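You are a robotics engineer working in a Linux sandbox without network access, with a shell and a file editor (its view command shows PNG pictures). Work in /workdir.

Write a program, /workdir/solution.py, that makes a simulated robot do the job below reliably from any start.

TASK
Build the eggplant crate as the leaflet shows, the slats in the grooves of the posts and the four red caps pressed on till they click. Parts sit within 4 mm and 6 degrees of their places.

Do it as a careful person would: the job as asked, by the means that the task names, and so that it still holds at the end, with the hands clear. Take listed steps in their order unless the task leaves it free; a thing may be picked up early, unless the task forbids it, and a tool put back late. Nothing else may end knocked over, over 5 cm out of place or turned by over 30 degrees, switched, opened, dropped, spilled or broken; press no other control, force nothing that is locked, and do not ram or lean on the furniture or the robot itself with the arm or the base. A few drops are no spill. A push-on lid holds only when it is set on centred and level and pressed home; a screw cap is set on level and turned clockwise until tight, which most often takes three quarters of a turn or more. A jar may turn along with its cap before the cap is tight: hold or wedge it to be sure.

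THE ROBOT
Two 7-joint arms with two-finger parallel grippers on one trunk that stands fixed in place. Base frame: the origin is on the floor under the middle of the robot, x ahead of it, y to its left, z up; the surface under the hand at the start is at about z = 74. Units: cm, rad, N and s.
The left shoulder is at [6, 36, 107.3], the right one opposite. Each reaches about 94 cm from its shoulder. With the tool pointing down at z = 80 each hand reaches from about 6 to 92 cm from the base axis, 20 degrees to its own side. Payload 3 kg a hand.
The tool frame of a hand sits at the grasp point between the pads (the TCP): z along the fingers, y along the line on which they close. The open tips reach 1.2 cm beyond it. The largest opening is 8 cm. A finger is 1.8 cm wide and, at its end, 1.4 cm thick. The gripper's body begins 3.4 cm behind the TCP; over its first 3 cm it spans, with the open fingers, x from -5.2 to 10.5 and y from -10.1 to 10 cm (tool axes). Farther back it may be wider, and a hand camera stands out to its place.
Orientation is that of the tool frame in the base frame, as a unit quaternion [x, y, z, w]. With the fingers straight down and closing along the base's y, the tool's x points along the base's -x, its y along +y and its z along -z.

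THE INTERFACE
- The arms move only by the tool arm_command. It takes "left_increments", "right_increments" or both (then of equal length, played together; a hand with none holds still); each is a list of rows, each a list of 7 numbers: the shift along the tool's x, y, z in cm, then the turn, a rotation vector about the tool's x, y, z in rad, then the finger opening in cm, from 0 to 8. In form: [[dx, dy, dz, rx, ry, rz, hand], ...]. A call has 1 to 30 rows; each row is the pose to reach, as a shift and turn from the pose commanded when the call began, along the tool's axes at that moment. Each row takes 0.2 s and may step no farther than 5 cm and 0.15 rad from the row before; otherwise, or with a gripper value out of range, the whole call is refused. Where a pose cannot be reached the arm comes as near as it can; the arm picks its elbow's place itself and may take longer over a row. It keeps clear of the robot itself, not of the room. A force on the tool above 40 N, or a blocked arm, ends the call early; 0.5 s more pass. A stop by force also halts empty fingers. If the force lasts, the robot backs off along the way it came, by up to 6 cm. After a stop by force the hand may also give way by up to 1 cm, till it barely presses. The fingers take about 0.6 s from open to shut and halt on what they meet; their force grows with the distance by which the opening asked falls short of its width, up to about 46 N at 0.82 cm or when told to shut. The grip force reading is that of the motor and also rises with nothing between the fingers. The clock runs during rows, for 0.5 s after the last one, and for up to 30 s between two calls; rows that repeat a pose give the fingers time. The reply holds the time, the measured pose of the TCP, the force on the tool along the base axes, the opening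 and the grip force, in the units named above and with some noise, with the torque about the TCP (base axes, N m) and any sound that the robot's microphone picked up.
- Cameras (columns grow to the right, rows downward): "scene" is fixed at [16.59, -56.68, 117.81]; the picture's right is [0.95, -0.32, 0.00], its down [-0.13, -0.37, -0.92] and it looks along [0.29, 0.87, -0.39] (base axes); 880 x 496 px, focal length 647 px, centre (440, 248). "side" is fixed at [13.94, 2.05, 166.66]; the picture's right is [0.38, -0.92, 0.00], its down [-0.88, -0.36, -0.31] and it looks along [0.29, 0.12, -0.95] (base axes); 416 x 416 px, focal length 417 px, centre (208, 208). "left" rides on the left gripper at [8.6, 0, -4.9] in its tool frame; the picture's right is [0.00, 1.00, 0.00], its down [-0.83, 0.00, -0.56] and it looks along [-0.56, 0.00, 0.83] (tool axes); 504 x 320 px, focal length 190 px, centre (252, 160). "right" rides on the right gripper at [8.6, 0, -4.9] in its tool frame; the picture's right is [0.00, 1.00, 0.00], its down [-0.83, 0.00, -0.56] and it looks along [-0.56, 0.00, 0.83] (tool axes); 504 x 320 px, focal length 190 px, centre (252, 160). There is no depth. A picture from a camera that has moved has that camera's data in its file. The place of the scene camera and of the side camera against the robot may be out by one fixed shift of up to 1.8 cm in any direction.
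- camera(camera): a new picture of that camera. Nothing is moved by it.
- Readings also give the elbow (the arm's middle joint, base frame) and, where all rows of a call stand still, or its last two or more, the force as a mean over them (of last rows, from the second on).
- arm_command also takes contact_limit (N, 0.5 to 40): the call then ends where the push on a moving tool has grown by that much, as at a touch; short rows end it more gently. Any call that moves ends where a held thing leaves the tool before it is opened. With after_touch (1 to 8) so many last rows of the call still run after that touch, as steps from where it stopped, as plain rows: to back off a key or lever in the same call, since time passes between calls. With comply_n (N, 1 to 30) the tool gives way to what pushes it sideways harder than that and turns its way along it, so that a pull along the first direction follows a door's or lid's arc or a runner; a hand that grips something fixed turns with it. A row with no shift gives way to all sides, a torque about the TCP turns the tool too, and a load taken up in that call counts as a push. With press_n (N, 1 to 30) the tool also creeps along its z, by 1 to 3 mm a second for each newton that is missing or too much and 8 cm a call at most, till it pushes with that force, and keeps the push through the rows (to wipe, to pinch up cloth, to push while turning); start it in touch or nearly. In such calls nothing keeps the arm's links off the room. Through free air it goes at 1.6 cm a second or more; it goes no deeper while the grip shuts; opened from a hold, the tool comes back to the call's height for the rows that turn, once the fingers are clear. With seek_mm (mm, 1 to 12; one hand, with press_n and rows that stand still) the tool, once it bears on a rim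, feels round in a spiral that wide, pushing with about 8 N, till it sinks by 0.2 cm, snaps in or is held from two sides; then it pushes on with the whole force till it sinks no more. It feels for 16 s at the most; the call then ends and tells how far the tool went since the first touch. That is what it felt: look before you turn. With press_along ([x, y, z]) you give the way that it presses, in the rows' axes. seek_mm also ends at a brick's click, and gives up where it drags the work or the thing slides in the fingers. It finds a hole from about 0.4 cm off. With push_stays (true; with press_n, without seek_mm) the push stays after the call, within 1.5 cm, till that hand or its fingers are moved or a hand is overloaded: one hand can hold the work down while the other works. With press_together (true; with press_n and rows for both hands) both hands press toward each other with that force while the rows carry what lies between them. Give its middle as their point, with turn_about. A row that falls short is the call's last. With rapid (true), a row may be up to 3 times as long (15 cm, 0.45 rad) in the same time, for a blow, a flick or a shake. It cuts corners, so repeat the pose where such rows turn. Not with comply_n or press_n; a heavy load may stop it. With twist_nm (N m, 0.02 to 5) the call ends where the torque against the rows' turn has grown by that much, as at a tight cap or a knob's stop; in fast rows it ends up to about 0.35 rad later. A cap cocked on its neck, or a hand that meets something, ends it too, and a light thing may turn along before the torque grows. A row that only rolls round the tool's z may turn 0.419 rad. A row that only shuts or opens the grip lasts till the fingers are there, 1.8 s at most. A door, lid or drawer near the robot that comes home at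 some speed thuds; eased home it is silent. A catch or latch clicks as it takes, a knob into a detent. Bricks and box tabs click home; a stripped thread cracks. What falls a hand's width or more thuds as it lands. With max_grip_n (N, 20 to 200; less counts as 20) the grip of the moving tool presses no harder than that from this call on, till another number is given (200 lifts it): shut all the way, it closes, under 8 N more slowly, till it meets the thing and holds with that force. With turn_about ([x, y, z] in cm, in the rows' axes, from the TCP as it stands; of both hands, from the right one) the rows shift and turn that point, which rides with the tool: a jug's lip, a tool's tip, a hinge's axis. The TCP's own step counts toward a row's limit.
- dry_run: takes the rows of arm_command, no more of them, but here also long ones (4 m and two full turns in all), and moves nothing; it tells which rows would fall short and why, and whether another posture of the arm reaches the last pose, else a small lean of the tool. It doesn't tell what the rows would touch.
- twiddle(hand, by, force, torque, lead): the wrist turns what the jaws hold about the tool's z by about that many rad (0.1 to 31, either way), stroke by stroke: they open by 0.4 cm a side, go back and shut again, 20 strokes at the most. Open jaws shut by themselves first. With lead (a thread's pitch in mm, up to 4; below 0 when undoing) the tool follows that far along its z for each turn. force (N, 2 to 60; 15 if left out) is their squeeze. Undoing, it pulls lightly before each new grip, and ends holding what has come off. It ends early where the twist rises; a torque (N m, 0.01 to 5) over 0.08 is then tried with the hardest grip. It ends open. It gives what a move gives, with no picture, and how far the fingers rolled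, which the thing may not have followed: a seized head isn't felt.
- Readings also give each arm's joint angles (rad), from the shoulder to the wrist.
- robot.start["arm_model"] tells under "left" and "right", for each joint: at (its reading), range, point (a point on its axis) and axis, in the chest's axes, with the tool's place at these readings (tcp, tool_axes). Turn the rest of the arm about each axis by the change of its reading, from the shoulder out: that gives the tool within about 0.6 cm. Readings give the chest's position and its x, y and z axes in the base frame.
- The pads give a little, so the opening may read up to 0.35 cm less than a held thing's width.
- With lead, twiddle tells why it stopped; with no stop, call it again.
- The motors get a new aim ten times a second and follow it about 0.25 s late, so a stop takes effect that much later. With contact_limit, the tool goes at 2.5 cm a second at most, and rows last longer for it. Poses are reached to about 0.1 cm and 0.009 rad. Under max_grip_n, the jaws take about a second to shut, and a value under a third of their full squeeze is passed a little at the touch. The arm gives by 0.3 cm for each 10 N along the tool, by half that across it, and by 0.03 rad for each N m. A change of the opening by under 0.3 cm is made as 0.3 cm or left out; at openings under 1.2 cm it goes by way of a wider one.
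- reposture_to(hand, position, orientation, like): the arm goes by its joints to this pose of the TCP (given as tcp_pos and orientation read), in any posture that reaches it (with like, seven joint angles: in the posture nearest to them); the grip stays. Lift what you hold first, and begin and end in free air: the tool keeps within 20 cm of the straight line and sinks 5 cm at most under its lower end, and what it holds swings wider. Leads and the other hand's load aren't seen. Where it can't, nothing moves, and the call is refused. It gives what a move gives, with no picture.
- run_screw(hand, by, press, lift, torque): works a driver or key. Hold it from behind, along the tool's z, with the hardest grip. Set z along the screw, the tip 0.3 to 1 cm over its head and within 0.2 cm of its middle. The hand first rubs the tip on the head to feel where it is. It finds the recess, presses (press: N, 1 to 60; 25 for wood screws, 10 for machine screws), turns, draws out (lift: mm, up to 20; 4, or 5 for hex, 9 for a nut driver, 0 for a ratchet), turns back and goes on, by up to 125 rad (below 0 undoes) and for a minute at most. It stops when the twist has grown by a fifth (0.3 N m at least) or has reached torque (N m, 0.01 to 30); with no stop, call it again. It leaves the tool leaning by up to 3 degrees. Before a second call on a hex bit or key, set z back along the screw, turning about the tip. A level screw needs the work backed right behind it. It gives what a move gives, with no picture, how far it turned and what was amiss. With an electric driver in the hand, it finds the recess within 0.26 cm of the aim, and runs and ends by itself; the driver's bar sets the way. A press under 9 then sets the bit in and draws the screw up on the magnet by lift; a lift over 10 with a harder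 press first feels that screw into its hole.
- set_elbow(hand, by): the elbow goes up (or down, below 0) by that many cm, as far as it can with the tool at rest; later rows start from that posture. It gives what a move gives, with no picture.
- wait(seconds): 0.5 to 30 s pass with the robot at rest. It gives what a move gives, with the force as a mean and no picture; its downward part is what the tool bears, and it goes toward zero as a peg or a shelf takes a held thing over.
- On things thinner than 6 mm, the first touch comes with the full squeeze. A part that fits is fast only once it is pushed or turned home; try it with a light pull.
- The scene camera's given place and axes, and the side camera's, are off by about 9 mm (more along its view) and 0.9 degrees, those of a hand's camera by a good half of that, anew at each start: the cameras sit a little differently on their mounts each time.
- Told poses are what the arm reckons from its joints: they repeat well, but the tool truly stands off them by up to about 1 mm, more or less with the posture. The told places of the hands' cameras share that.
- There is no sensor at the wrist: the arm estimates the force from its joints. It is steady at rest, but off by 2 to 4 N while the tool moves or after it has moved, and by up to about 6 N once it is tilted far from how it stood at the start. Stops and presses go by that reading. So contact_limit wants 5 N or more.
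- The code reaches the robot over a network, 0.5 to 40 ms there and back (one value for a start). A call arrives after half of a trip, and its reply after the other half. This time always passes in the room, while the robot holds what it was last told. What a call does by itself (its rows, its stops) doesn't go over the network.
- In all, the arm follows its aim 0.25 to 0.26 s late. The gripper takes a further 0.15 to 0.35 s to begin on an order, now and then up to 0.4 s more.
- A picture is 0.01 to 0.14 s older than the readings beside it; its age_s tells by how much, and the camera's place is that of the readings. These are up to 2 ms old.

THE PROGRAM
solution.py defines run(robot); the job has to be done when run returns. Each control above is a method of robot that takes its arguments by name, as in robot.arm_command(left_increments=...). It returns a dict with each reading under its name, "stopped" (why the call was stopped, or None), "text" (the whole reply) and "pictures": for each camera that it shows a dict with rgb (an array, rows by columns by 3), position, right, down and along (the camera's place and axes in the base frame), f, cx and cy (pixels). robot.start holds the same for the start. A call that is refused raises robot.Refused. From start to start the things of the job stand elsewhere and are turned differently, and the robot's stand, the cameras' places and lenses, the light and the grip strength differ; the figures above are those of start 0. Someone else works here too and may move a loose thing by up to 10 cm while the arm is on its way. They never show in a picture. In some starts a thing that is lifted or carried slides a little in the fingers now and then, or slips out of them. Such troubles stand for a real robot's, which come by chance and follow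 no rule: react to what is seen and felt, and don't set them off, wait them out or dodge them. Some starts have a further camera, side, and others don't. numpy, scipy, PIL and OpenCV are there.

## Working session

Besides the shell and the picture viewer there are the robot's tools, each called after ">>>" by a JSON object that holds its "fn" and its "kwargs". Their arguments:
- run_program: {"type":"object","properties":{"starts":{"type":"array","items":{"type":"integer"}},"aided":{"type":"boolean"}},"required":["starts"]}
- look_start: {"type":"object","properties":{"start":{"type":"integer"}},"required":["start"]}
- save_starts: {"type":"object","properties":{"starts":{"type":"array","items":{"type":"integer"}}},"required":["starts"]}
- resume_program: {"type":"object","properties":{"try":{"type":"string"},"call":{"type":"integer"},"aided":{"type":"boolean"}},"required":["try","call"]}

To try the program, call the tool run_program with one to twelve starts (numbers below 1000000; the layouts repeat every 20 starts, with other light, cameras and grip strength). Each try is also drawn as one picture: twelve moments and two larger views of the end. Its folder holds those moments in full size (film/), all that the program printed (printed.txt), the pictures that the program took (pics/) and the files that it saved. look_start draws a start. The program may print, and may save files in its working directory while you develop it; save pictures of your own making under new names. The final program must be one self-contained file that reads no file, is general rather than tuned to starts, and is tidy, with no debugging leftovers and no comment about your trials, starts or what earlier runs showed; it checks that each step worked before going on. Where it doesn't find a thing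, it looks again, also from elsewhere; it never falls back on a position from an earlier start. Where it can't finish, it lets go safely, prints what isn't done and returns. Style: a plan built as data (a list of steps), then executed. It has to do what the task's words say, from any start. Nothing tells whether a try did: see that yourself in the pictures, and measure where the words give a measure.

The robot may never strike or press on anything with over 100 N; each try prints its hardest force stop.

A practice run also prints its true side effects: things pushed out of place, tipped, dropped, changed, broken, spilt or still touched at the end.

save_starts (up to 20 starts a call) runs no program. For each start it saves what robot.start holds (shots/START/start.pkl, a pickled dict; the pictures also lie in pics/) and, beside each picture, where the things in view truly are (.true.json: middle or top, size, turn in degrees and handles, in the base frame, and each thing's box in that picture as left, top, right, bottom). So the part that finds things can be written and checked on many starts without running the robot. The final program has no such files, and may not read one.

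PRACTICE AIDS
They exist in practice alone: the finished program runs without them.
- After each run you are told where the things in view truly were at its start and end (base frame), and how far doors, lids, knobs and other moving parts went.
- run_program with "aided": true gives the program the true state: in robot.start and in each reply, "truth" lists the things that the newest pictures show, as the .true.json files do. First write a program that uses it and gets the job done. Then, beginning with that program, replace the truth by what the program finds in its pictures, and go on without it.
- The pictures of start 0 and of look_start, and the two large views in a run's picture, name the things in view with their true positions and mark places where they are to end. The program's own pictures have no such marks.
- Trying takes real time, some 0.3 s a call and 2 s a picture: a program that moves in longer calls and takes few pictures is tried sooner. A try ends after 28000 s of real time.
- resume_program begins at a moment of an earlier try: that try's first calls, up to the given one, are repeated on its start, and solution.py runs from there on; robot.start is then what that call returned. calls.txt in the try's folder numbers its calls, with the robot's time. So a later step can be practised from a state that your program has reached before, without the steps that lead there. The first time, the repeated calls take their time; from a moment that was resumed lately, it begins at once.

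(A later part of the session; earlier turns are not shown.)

View /workdir/v/a.png

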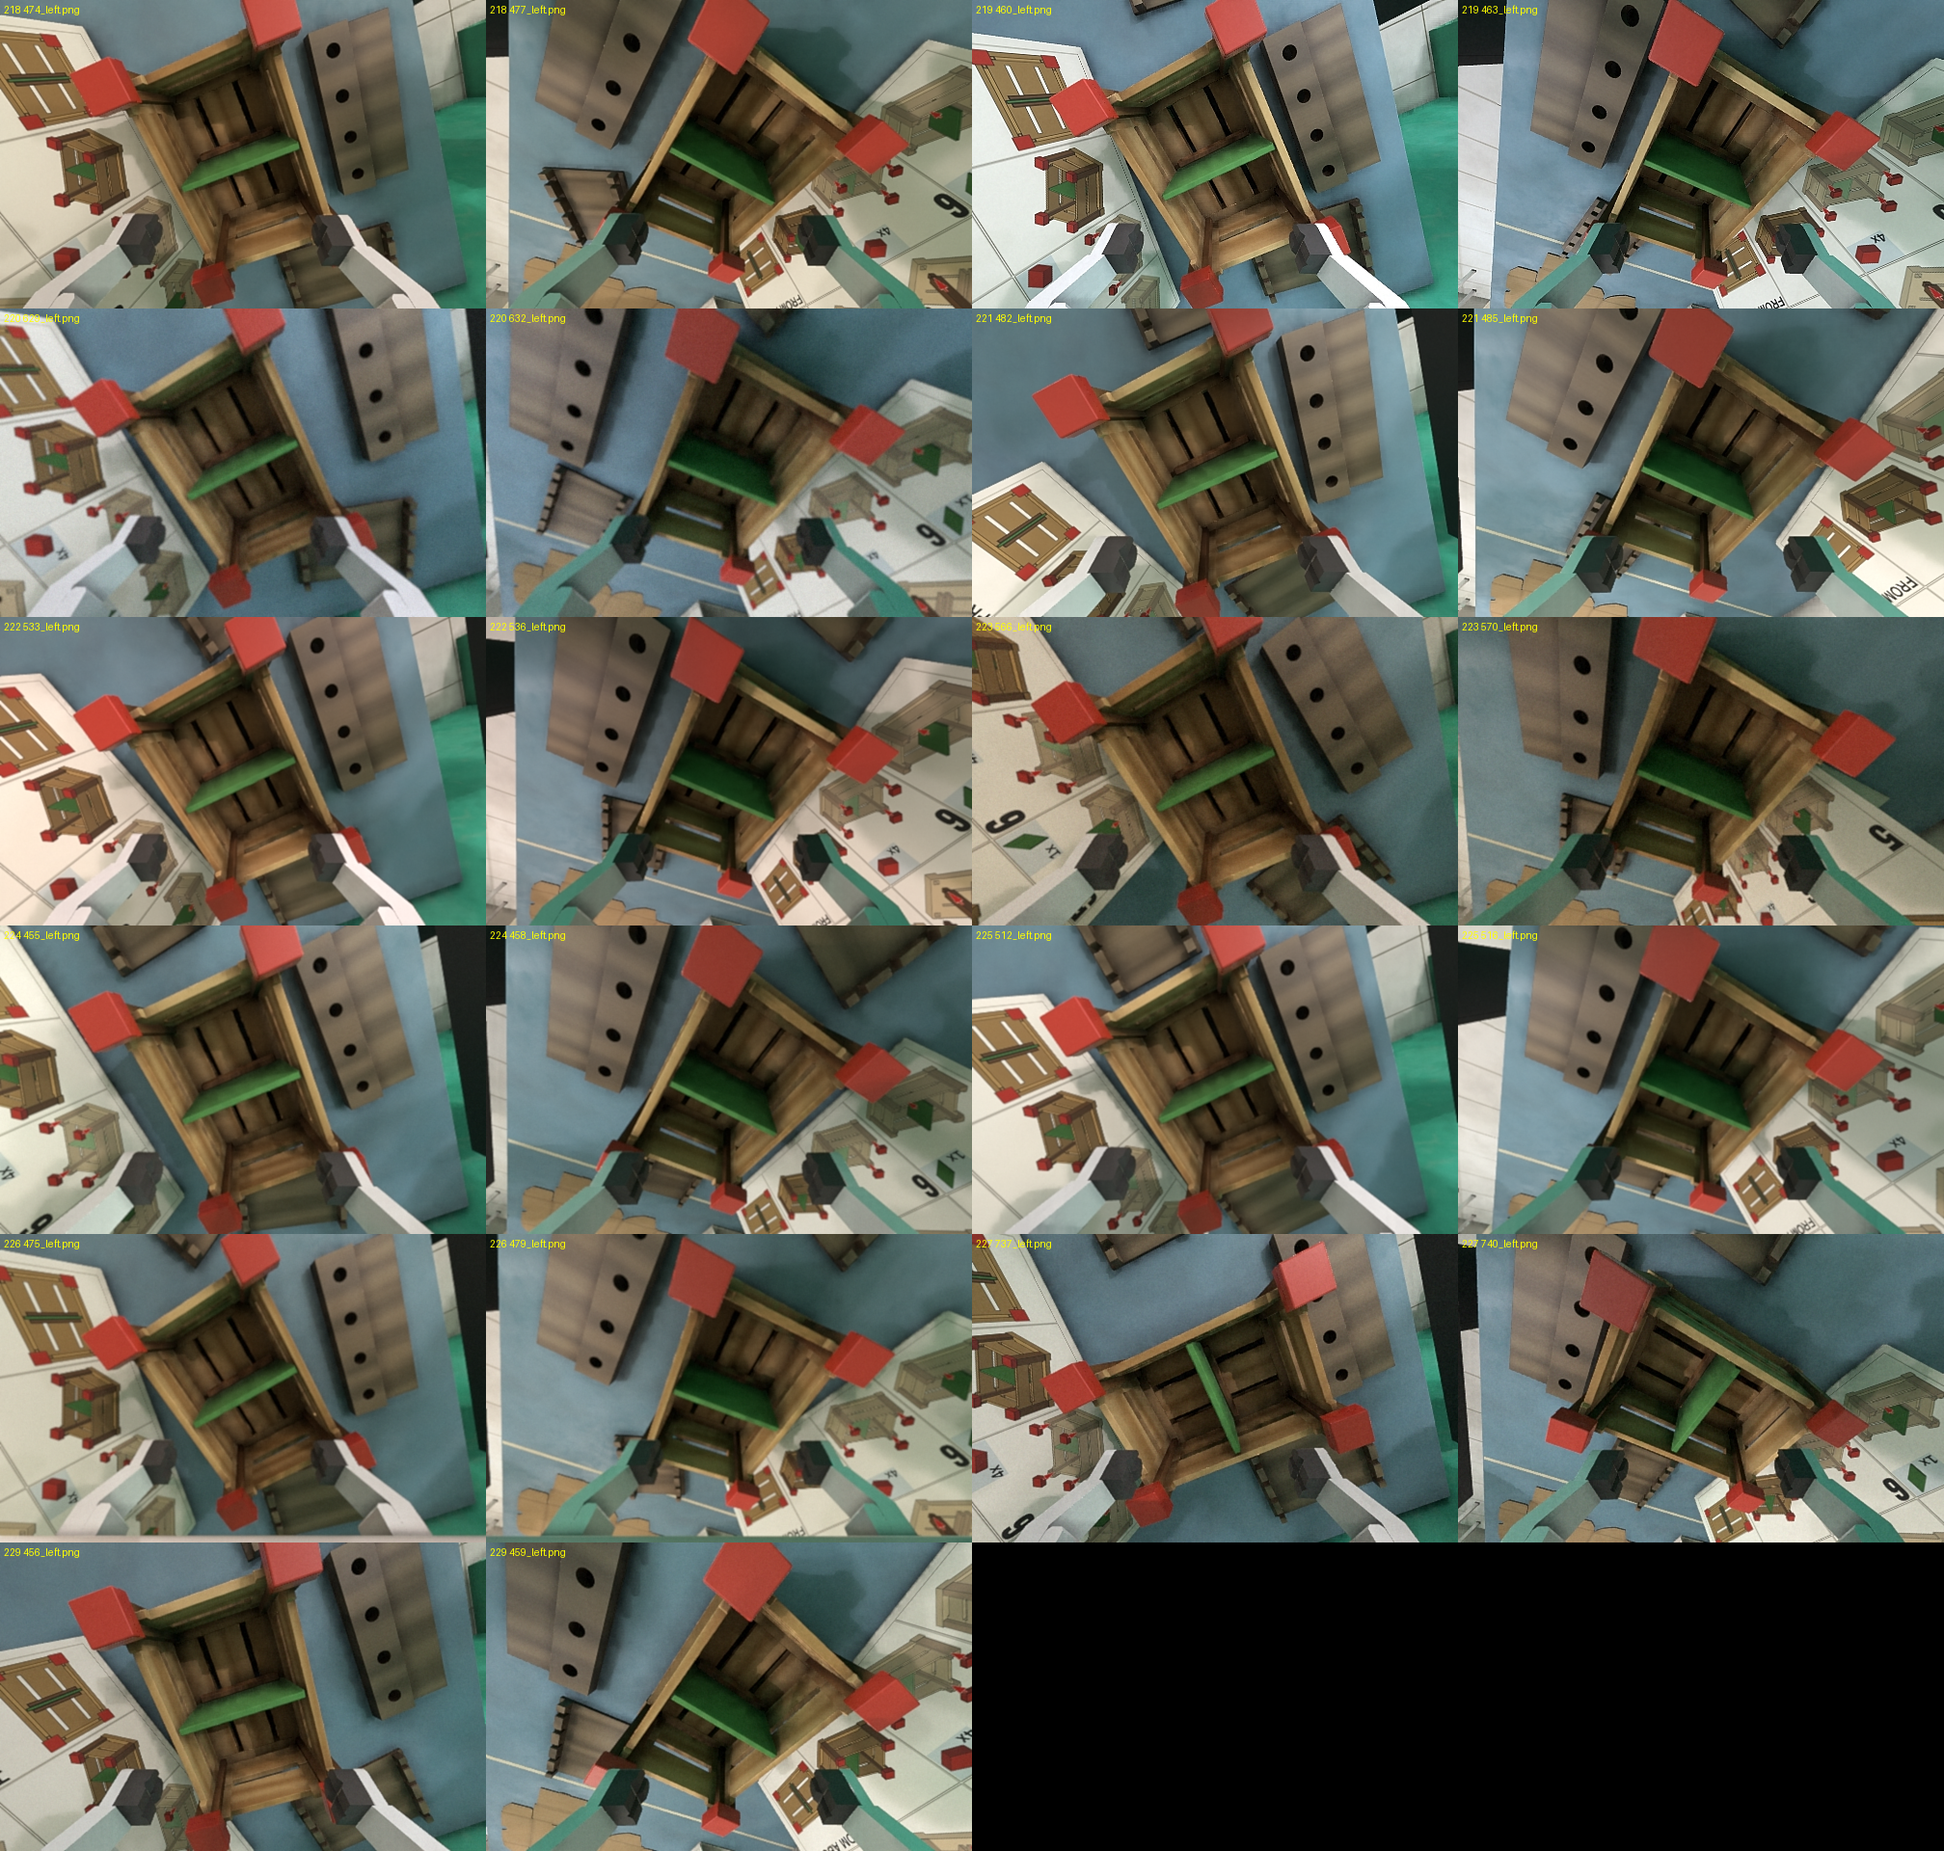

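View /workdir/runs/068_start228/film.png

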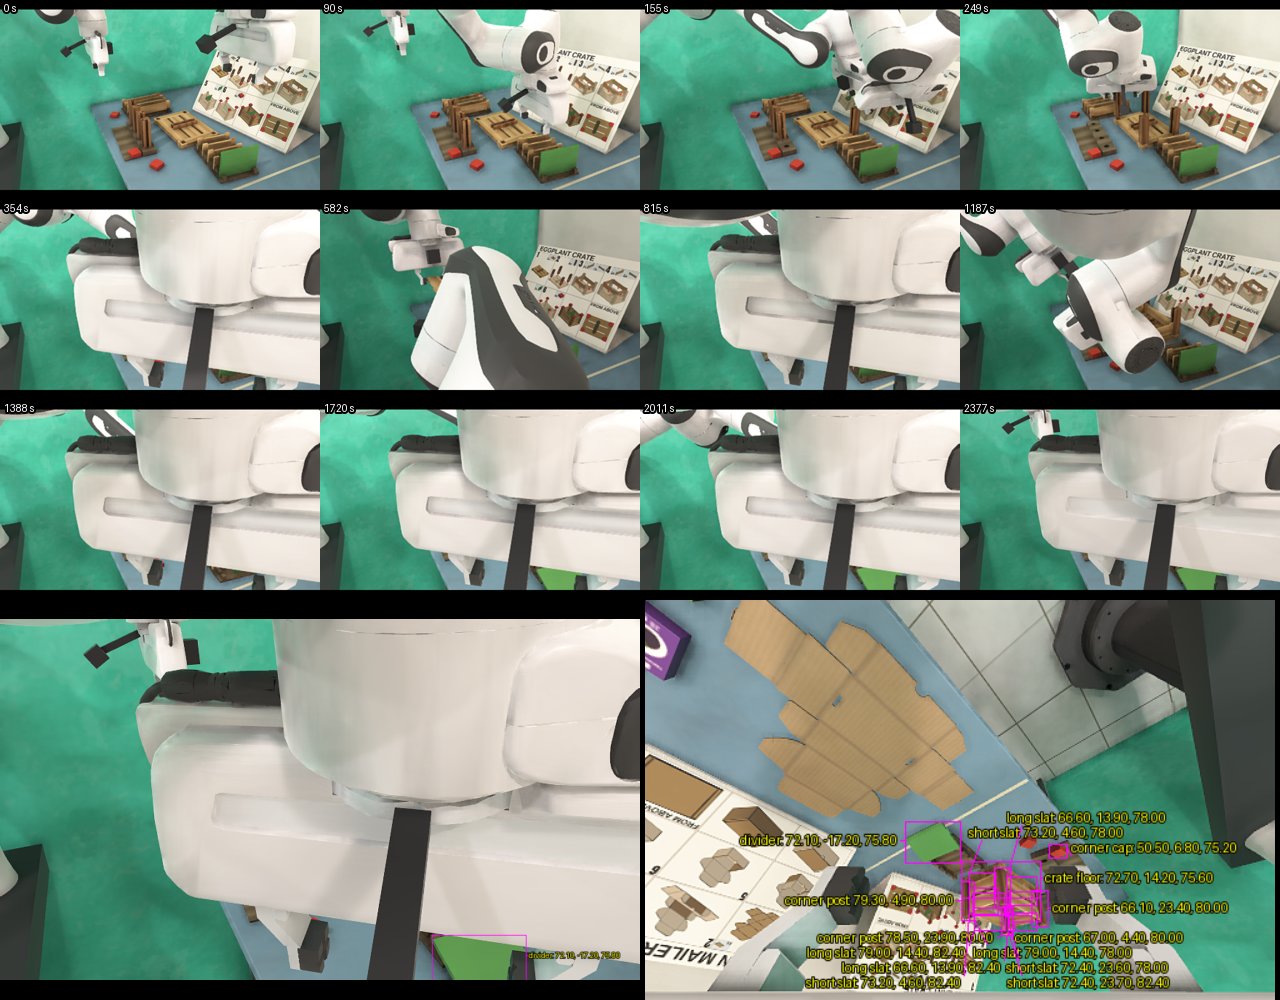

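```bash
cd /workdir && cat runs/068_start228/printed.txt | head -50; wc -l solution.py parts/*; tail -30 runs/068_start228/calls.txt | cut -c1-200
```

```text
Mishap: the short slat slipped out of the fingers
Mishap: the short slat slipped out of the fingers
Mishap: the long slat slipped out of the fingers
Mishap: the short slat slipped out of the fingers
Mishap: the divider slipped out of the fingers
Mishap: no divider can be brought to its place
Mishap: no divider can be brought to its place
Mishap: no divider can be brought to its place
Mishap: no divider can be brought to its place
Mishap: no divider can be brought to its place
Mishap: no divider can be brought to its place
Mishap: no divider can be brought to its place
Mishap: no divider can be brought to its place
Mishap: no divider can be brought to its place
Not done: divider, cap, cap, cap, cap
  2440 solution.py
   158 parts/a_geometry.py
   145 parts/b_kit.py
   367 parts/c_vision.py
   123 parts/d_search.py
   428 parts/e_arm.py
   269 parts/f_plan.py
   950 parts/g_job.py
  4880 total
1077 2305.1 s arm_command
1078 2305.1 s camera
1079 2305.3 s dry_run
1080 2309.3 s arm_command
1081 2309.3 s camera
1082 2309.6 s dry_run
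1083 2315.7 s arm_command
1084 2317.6 s arm_command
1085 2317.6 s camera
1086 2317.7 s dry_run
1087 2320.4 s arm_command
1088 2320.4 s camera
1089 2324.1 s dry_run
1090 2327.8 s arm_command
1091 2327.8 s camera
1092 2328.1 s dry_run
1093 2332.0 s arm_command
1094 2332.0 s camera
1095 2332.1 s dry_run
1096 2337.7 s arm_command
1097 2337.7 s camera
1098 2338.0 s dry_run
1099 2341.5 s arm_command
1100 2341.6 s camera
1101 2341.7 s dry_run
1102 2345.6 s arm_command
1103 2345.6 s camera
1104 2369.6 s dry_run
1105 2375.8 s arm_command
1106 2377.1 s arm_command
```

```bash
cd /workdir && python - <<'E'
from PIL import Image, ImageDraw
import glob
ims=[]
for s in (218,225,224,229):
    f=sorted(glob.glob(f'runs/068_start{s}/film/*'))
    print(s,[x.split('/')[-1] for x in f][-4:])
    p=sorted(glob.glob(f'runs/068_start{s}/pics/*.png'),key=lambda x:int(x.split('/')[-1].split('_')[0]))
    print([x.split('/')[-1] for x in p][-8:])
E
cat runs/068_start218/printed.txt runs/068_start225/printed.txt; cat rawtile.py | head -30
```

```text
218 ['08_469s.png', '09_613s.png', '10_755s.png', '11_929s.png']
['447_left.png', '451_left.png', '460_left.png', '461_right.png', '467_left.png', '471_left.png', '474_left.png', '477_left.png']
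225 ['08_480s.png', '09_670s.png', '10_827s.png', '11_979s.png']
['471_left.png', '478_left.png', '498_left.png', '499_right.png', '505_left.png', '509_left.png', '512_left.png', '516_left.png']
224 ['08_470s.png', '09_580s.png', '10_722s.png', '11_871s.png']
['428_left.png', '431_left.png', '440_left.png', '441_right.png', '448_left.png', '452_left.png', '455_left.png', '458_left.png']
229 ['08_484s.png', '09_632s.png', '10_790s.png', '11_926s.png']
['427_left.png', '432_left.png', '441_left.png', '442_right.png', '448_left.png', '453_left.png', '456_left.png', '459_left.png']
"""rawtile.py RUN calls [crop] [zoom] [cols]: tiles a clean run's own pictures by call number"""
import sys,glob,os,cv2,numpy as np
d=glob.glob('runs/'+sys.argv[1]+'*')[0]
calls=[int(l.split()[0]) for l in open(d+'/calls.txt') if l.split() and l.split()[-1]=='camera']
files=sorted((f for f in glob.glob(d+'/pics/*.png') if not os.path.basename(f).startswith('000_')),key=lambda f:int(os.path.basename(f).split('_')[0]))
F=dict(zip(calls,files[-len(calls):]));ims=[]
crop=eval(sys.argv[3]) if len(sys.argv)>3 else None;z=float(sys.argv[4]) if len(sys.argv)>4 else 1.3;cols=int(sys.argv[5]) if len(sys.argv)>5 else 2
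for k in map(int,sys.argv[2].split(',')):
    im=cv2.imread(F[k])
    if crop: im=im[crop[1]:crop[3],crop[0]:crop[2]]
    im=cv2.resize(im,None,fx=z,fy=z,interpolation=cv2.INTER_CUBIC);cv2.putText(im,str(k),(5,20),0,0.7,(0,255,255),2);ims.append(im)
ims+=[ims[0]*0]*(-len(ims)%cols)
cv2.imwrite('v/a.png',np.vstack([np.hstack(ims[k:k+cols]) for k in range(0,len(ims),cols)]))
```

View /workdir/runs/068_start218/film.png

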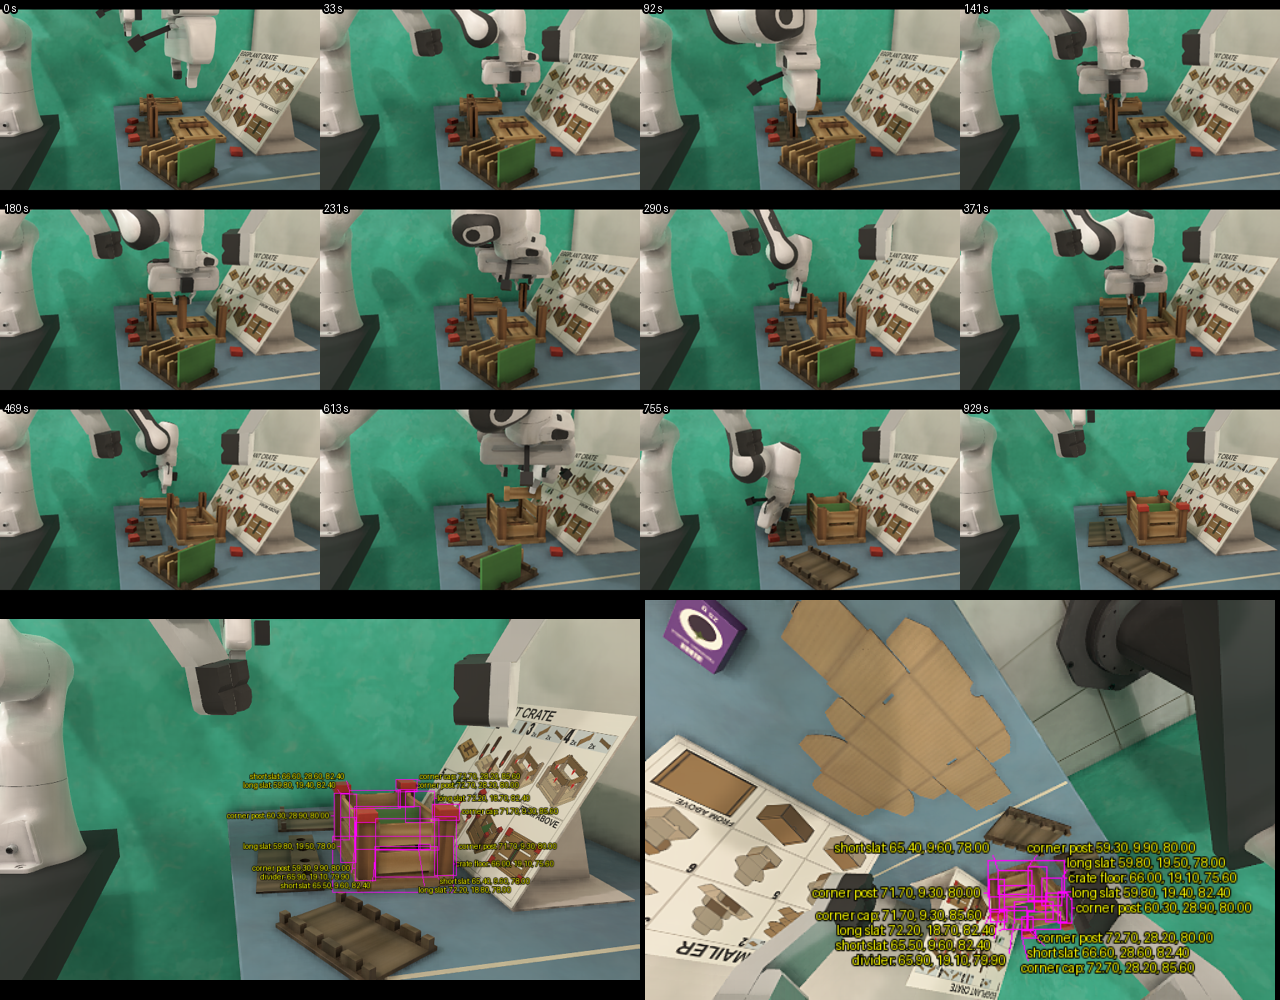

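```bash
cd /workdir && python - <<'E'
import cv2,glob,numpy as np
ims=[]
for s in (218,219,220,221,222,223,224,225,226,227,228,229):
    f=sorted(glob.glob(f'runs/068_start{s}/film/*'))[-1]
    im=cv2.imread(f); im=cv2.resize(im,(560,316)); cv2.putText(im,str(s),(5,25),0,0.8,(0,255,255),2); ims.append(im)
cv2.imwrite('v/b.png',np.vstack([np.hstack(ims[k:k+3]) for k in range(0,12,3)]))
E
grep camera runs/068_start228/calls.txt | tail -70 | awk '{printf "%s(%s) ",$1,$2}'; python rawtile.py 068_start228 1081,1085,1088,1091,1094,1097 None 1.3 2
```

```text
875(1892.4) 878(1896.1) 881(1900.2) 885(1908.5) 888(1911.2) 891(1917.3) 894(1921.4) 897(1927.0) 900(1930.7) 903(1934.7) 908(1965.0) 911(1969.1) 914(1974.8) 917(1978.6) 920(1982.7) 924(1991.1) 927(1993.9) 930(2001.3) 933(2005.4) 936(2011.1) 939(2014.9) 942(2019.0) 947(2049.4) 950(2053.5) 953(2059.2) 956(2062.9) 959(2067.0) 963(2075.3) 968(2080.5) 971(2086.9) 974(2091.0) 977(2096.7) 980(2100.4) 983(2104.6) 988(2133.4) 991(2137.6) 994(2143.3) 997(2147.0) 1000(2151.1) 1007(2164.9) 1010(2167.7) 1013(2173.8) 1016(2177.8) 1019(2183.4) 1022(2187.1) 1025(2191.2) 1030(2215.4) 1033(2219.5) 1036(2225.2) 1039(2228.9) 1042(2233.1) 1046(2241.4) 1049(2244.2) 1052(2250.7) 1055(2254.8) 1058(2260.6) 1061(2264.3) 1064(2268.4) 1069(2291.6) 1072(2295.7) 1075(2301.4) 1078(2305.1) 1081(2309.3) 1085(2317.6) 1088(2320.4) 1091(2327.8) 1094(2332.0) 1097(2337.7) 1100(2341.6) 1103(2345.6) 
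```

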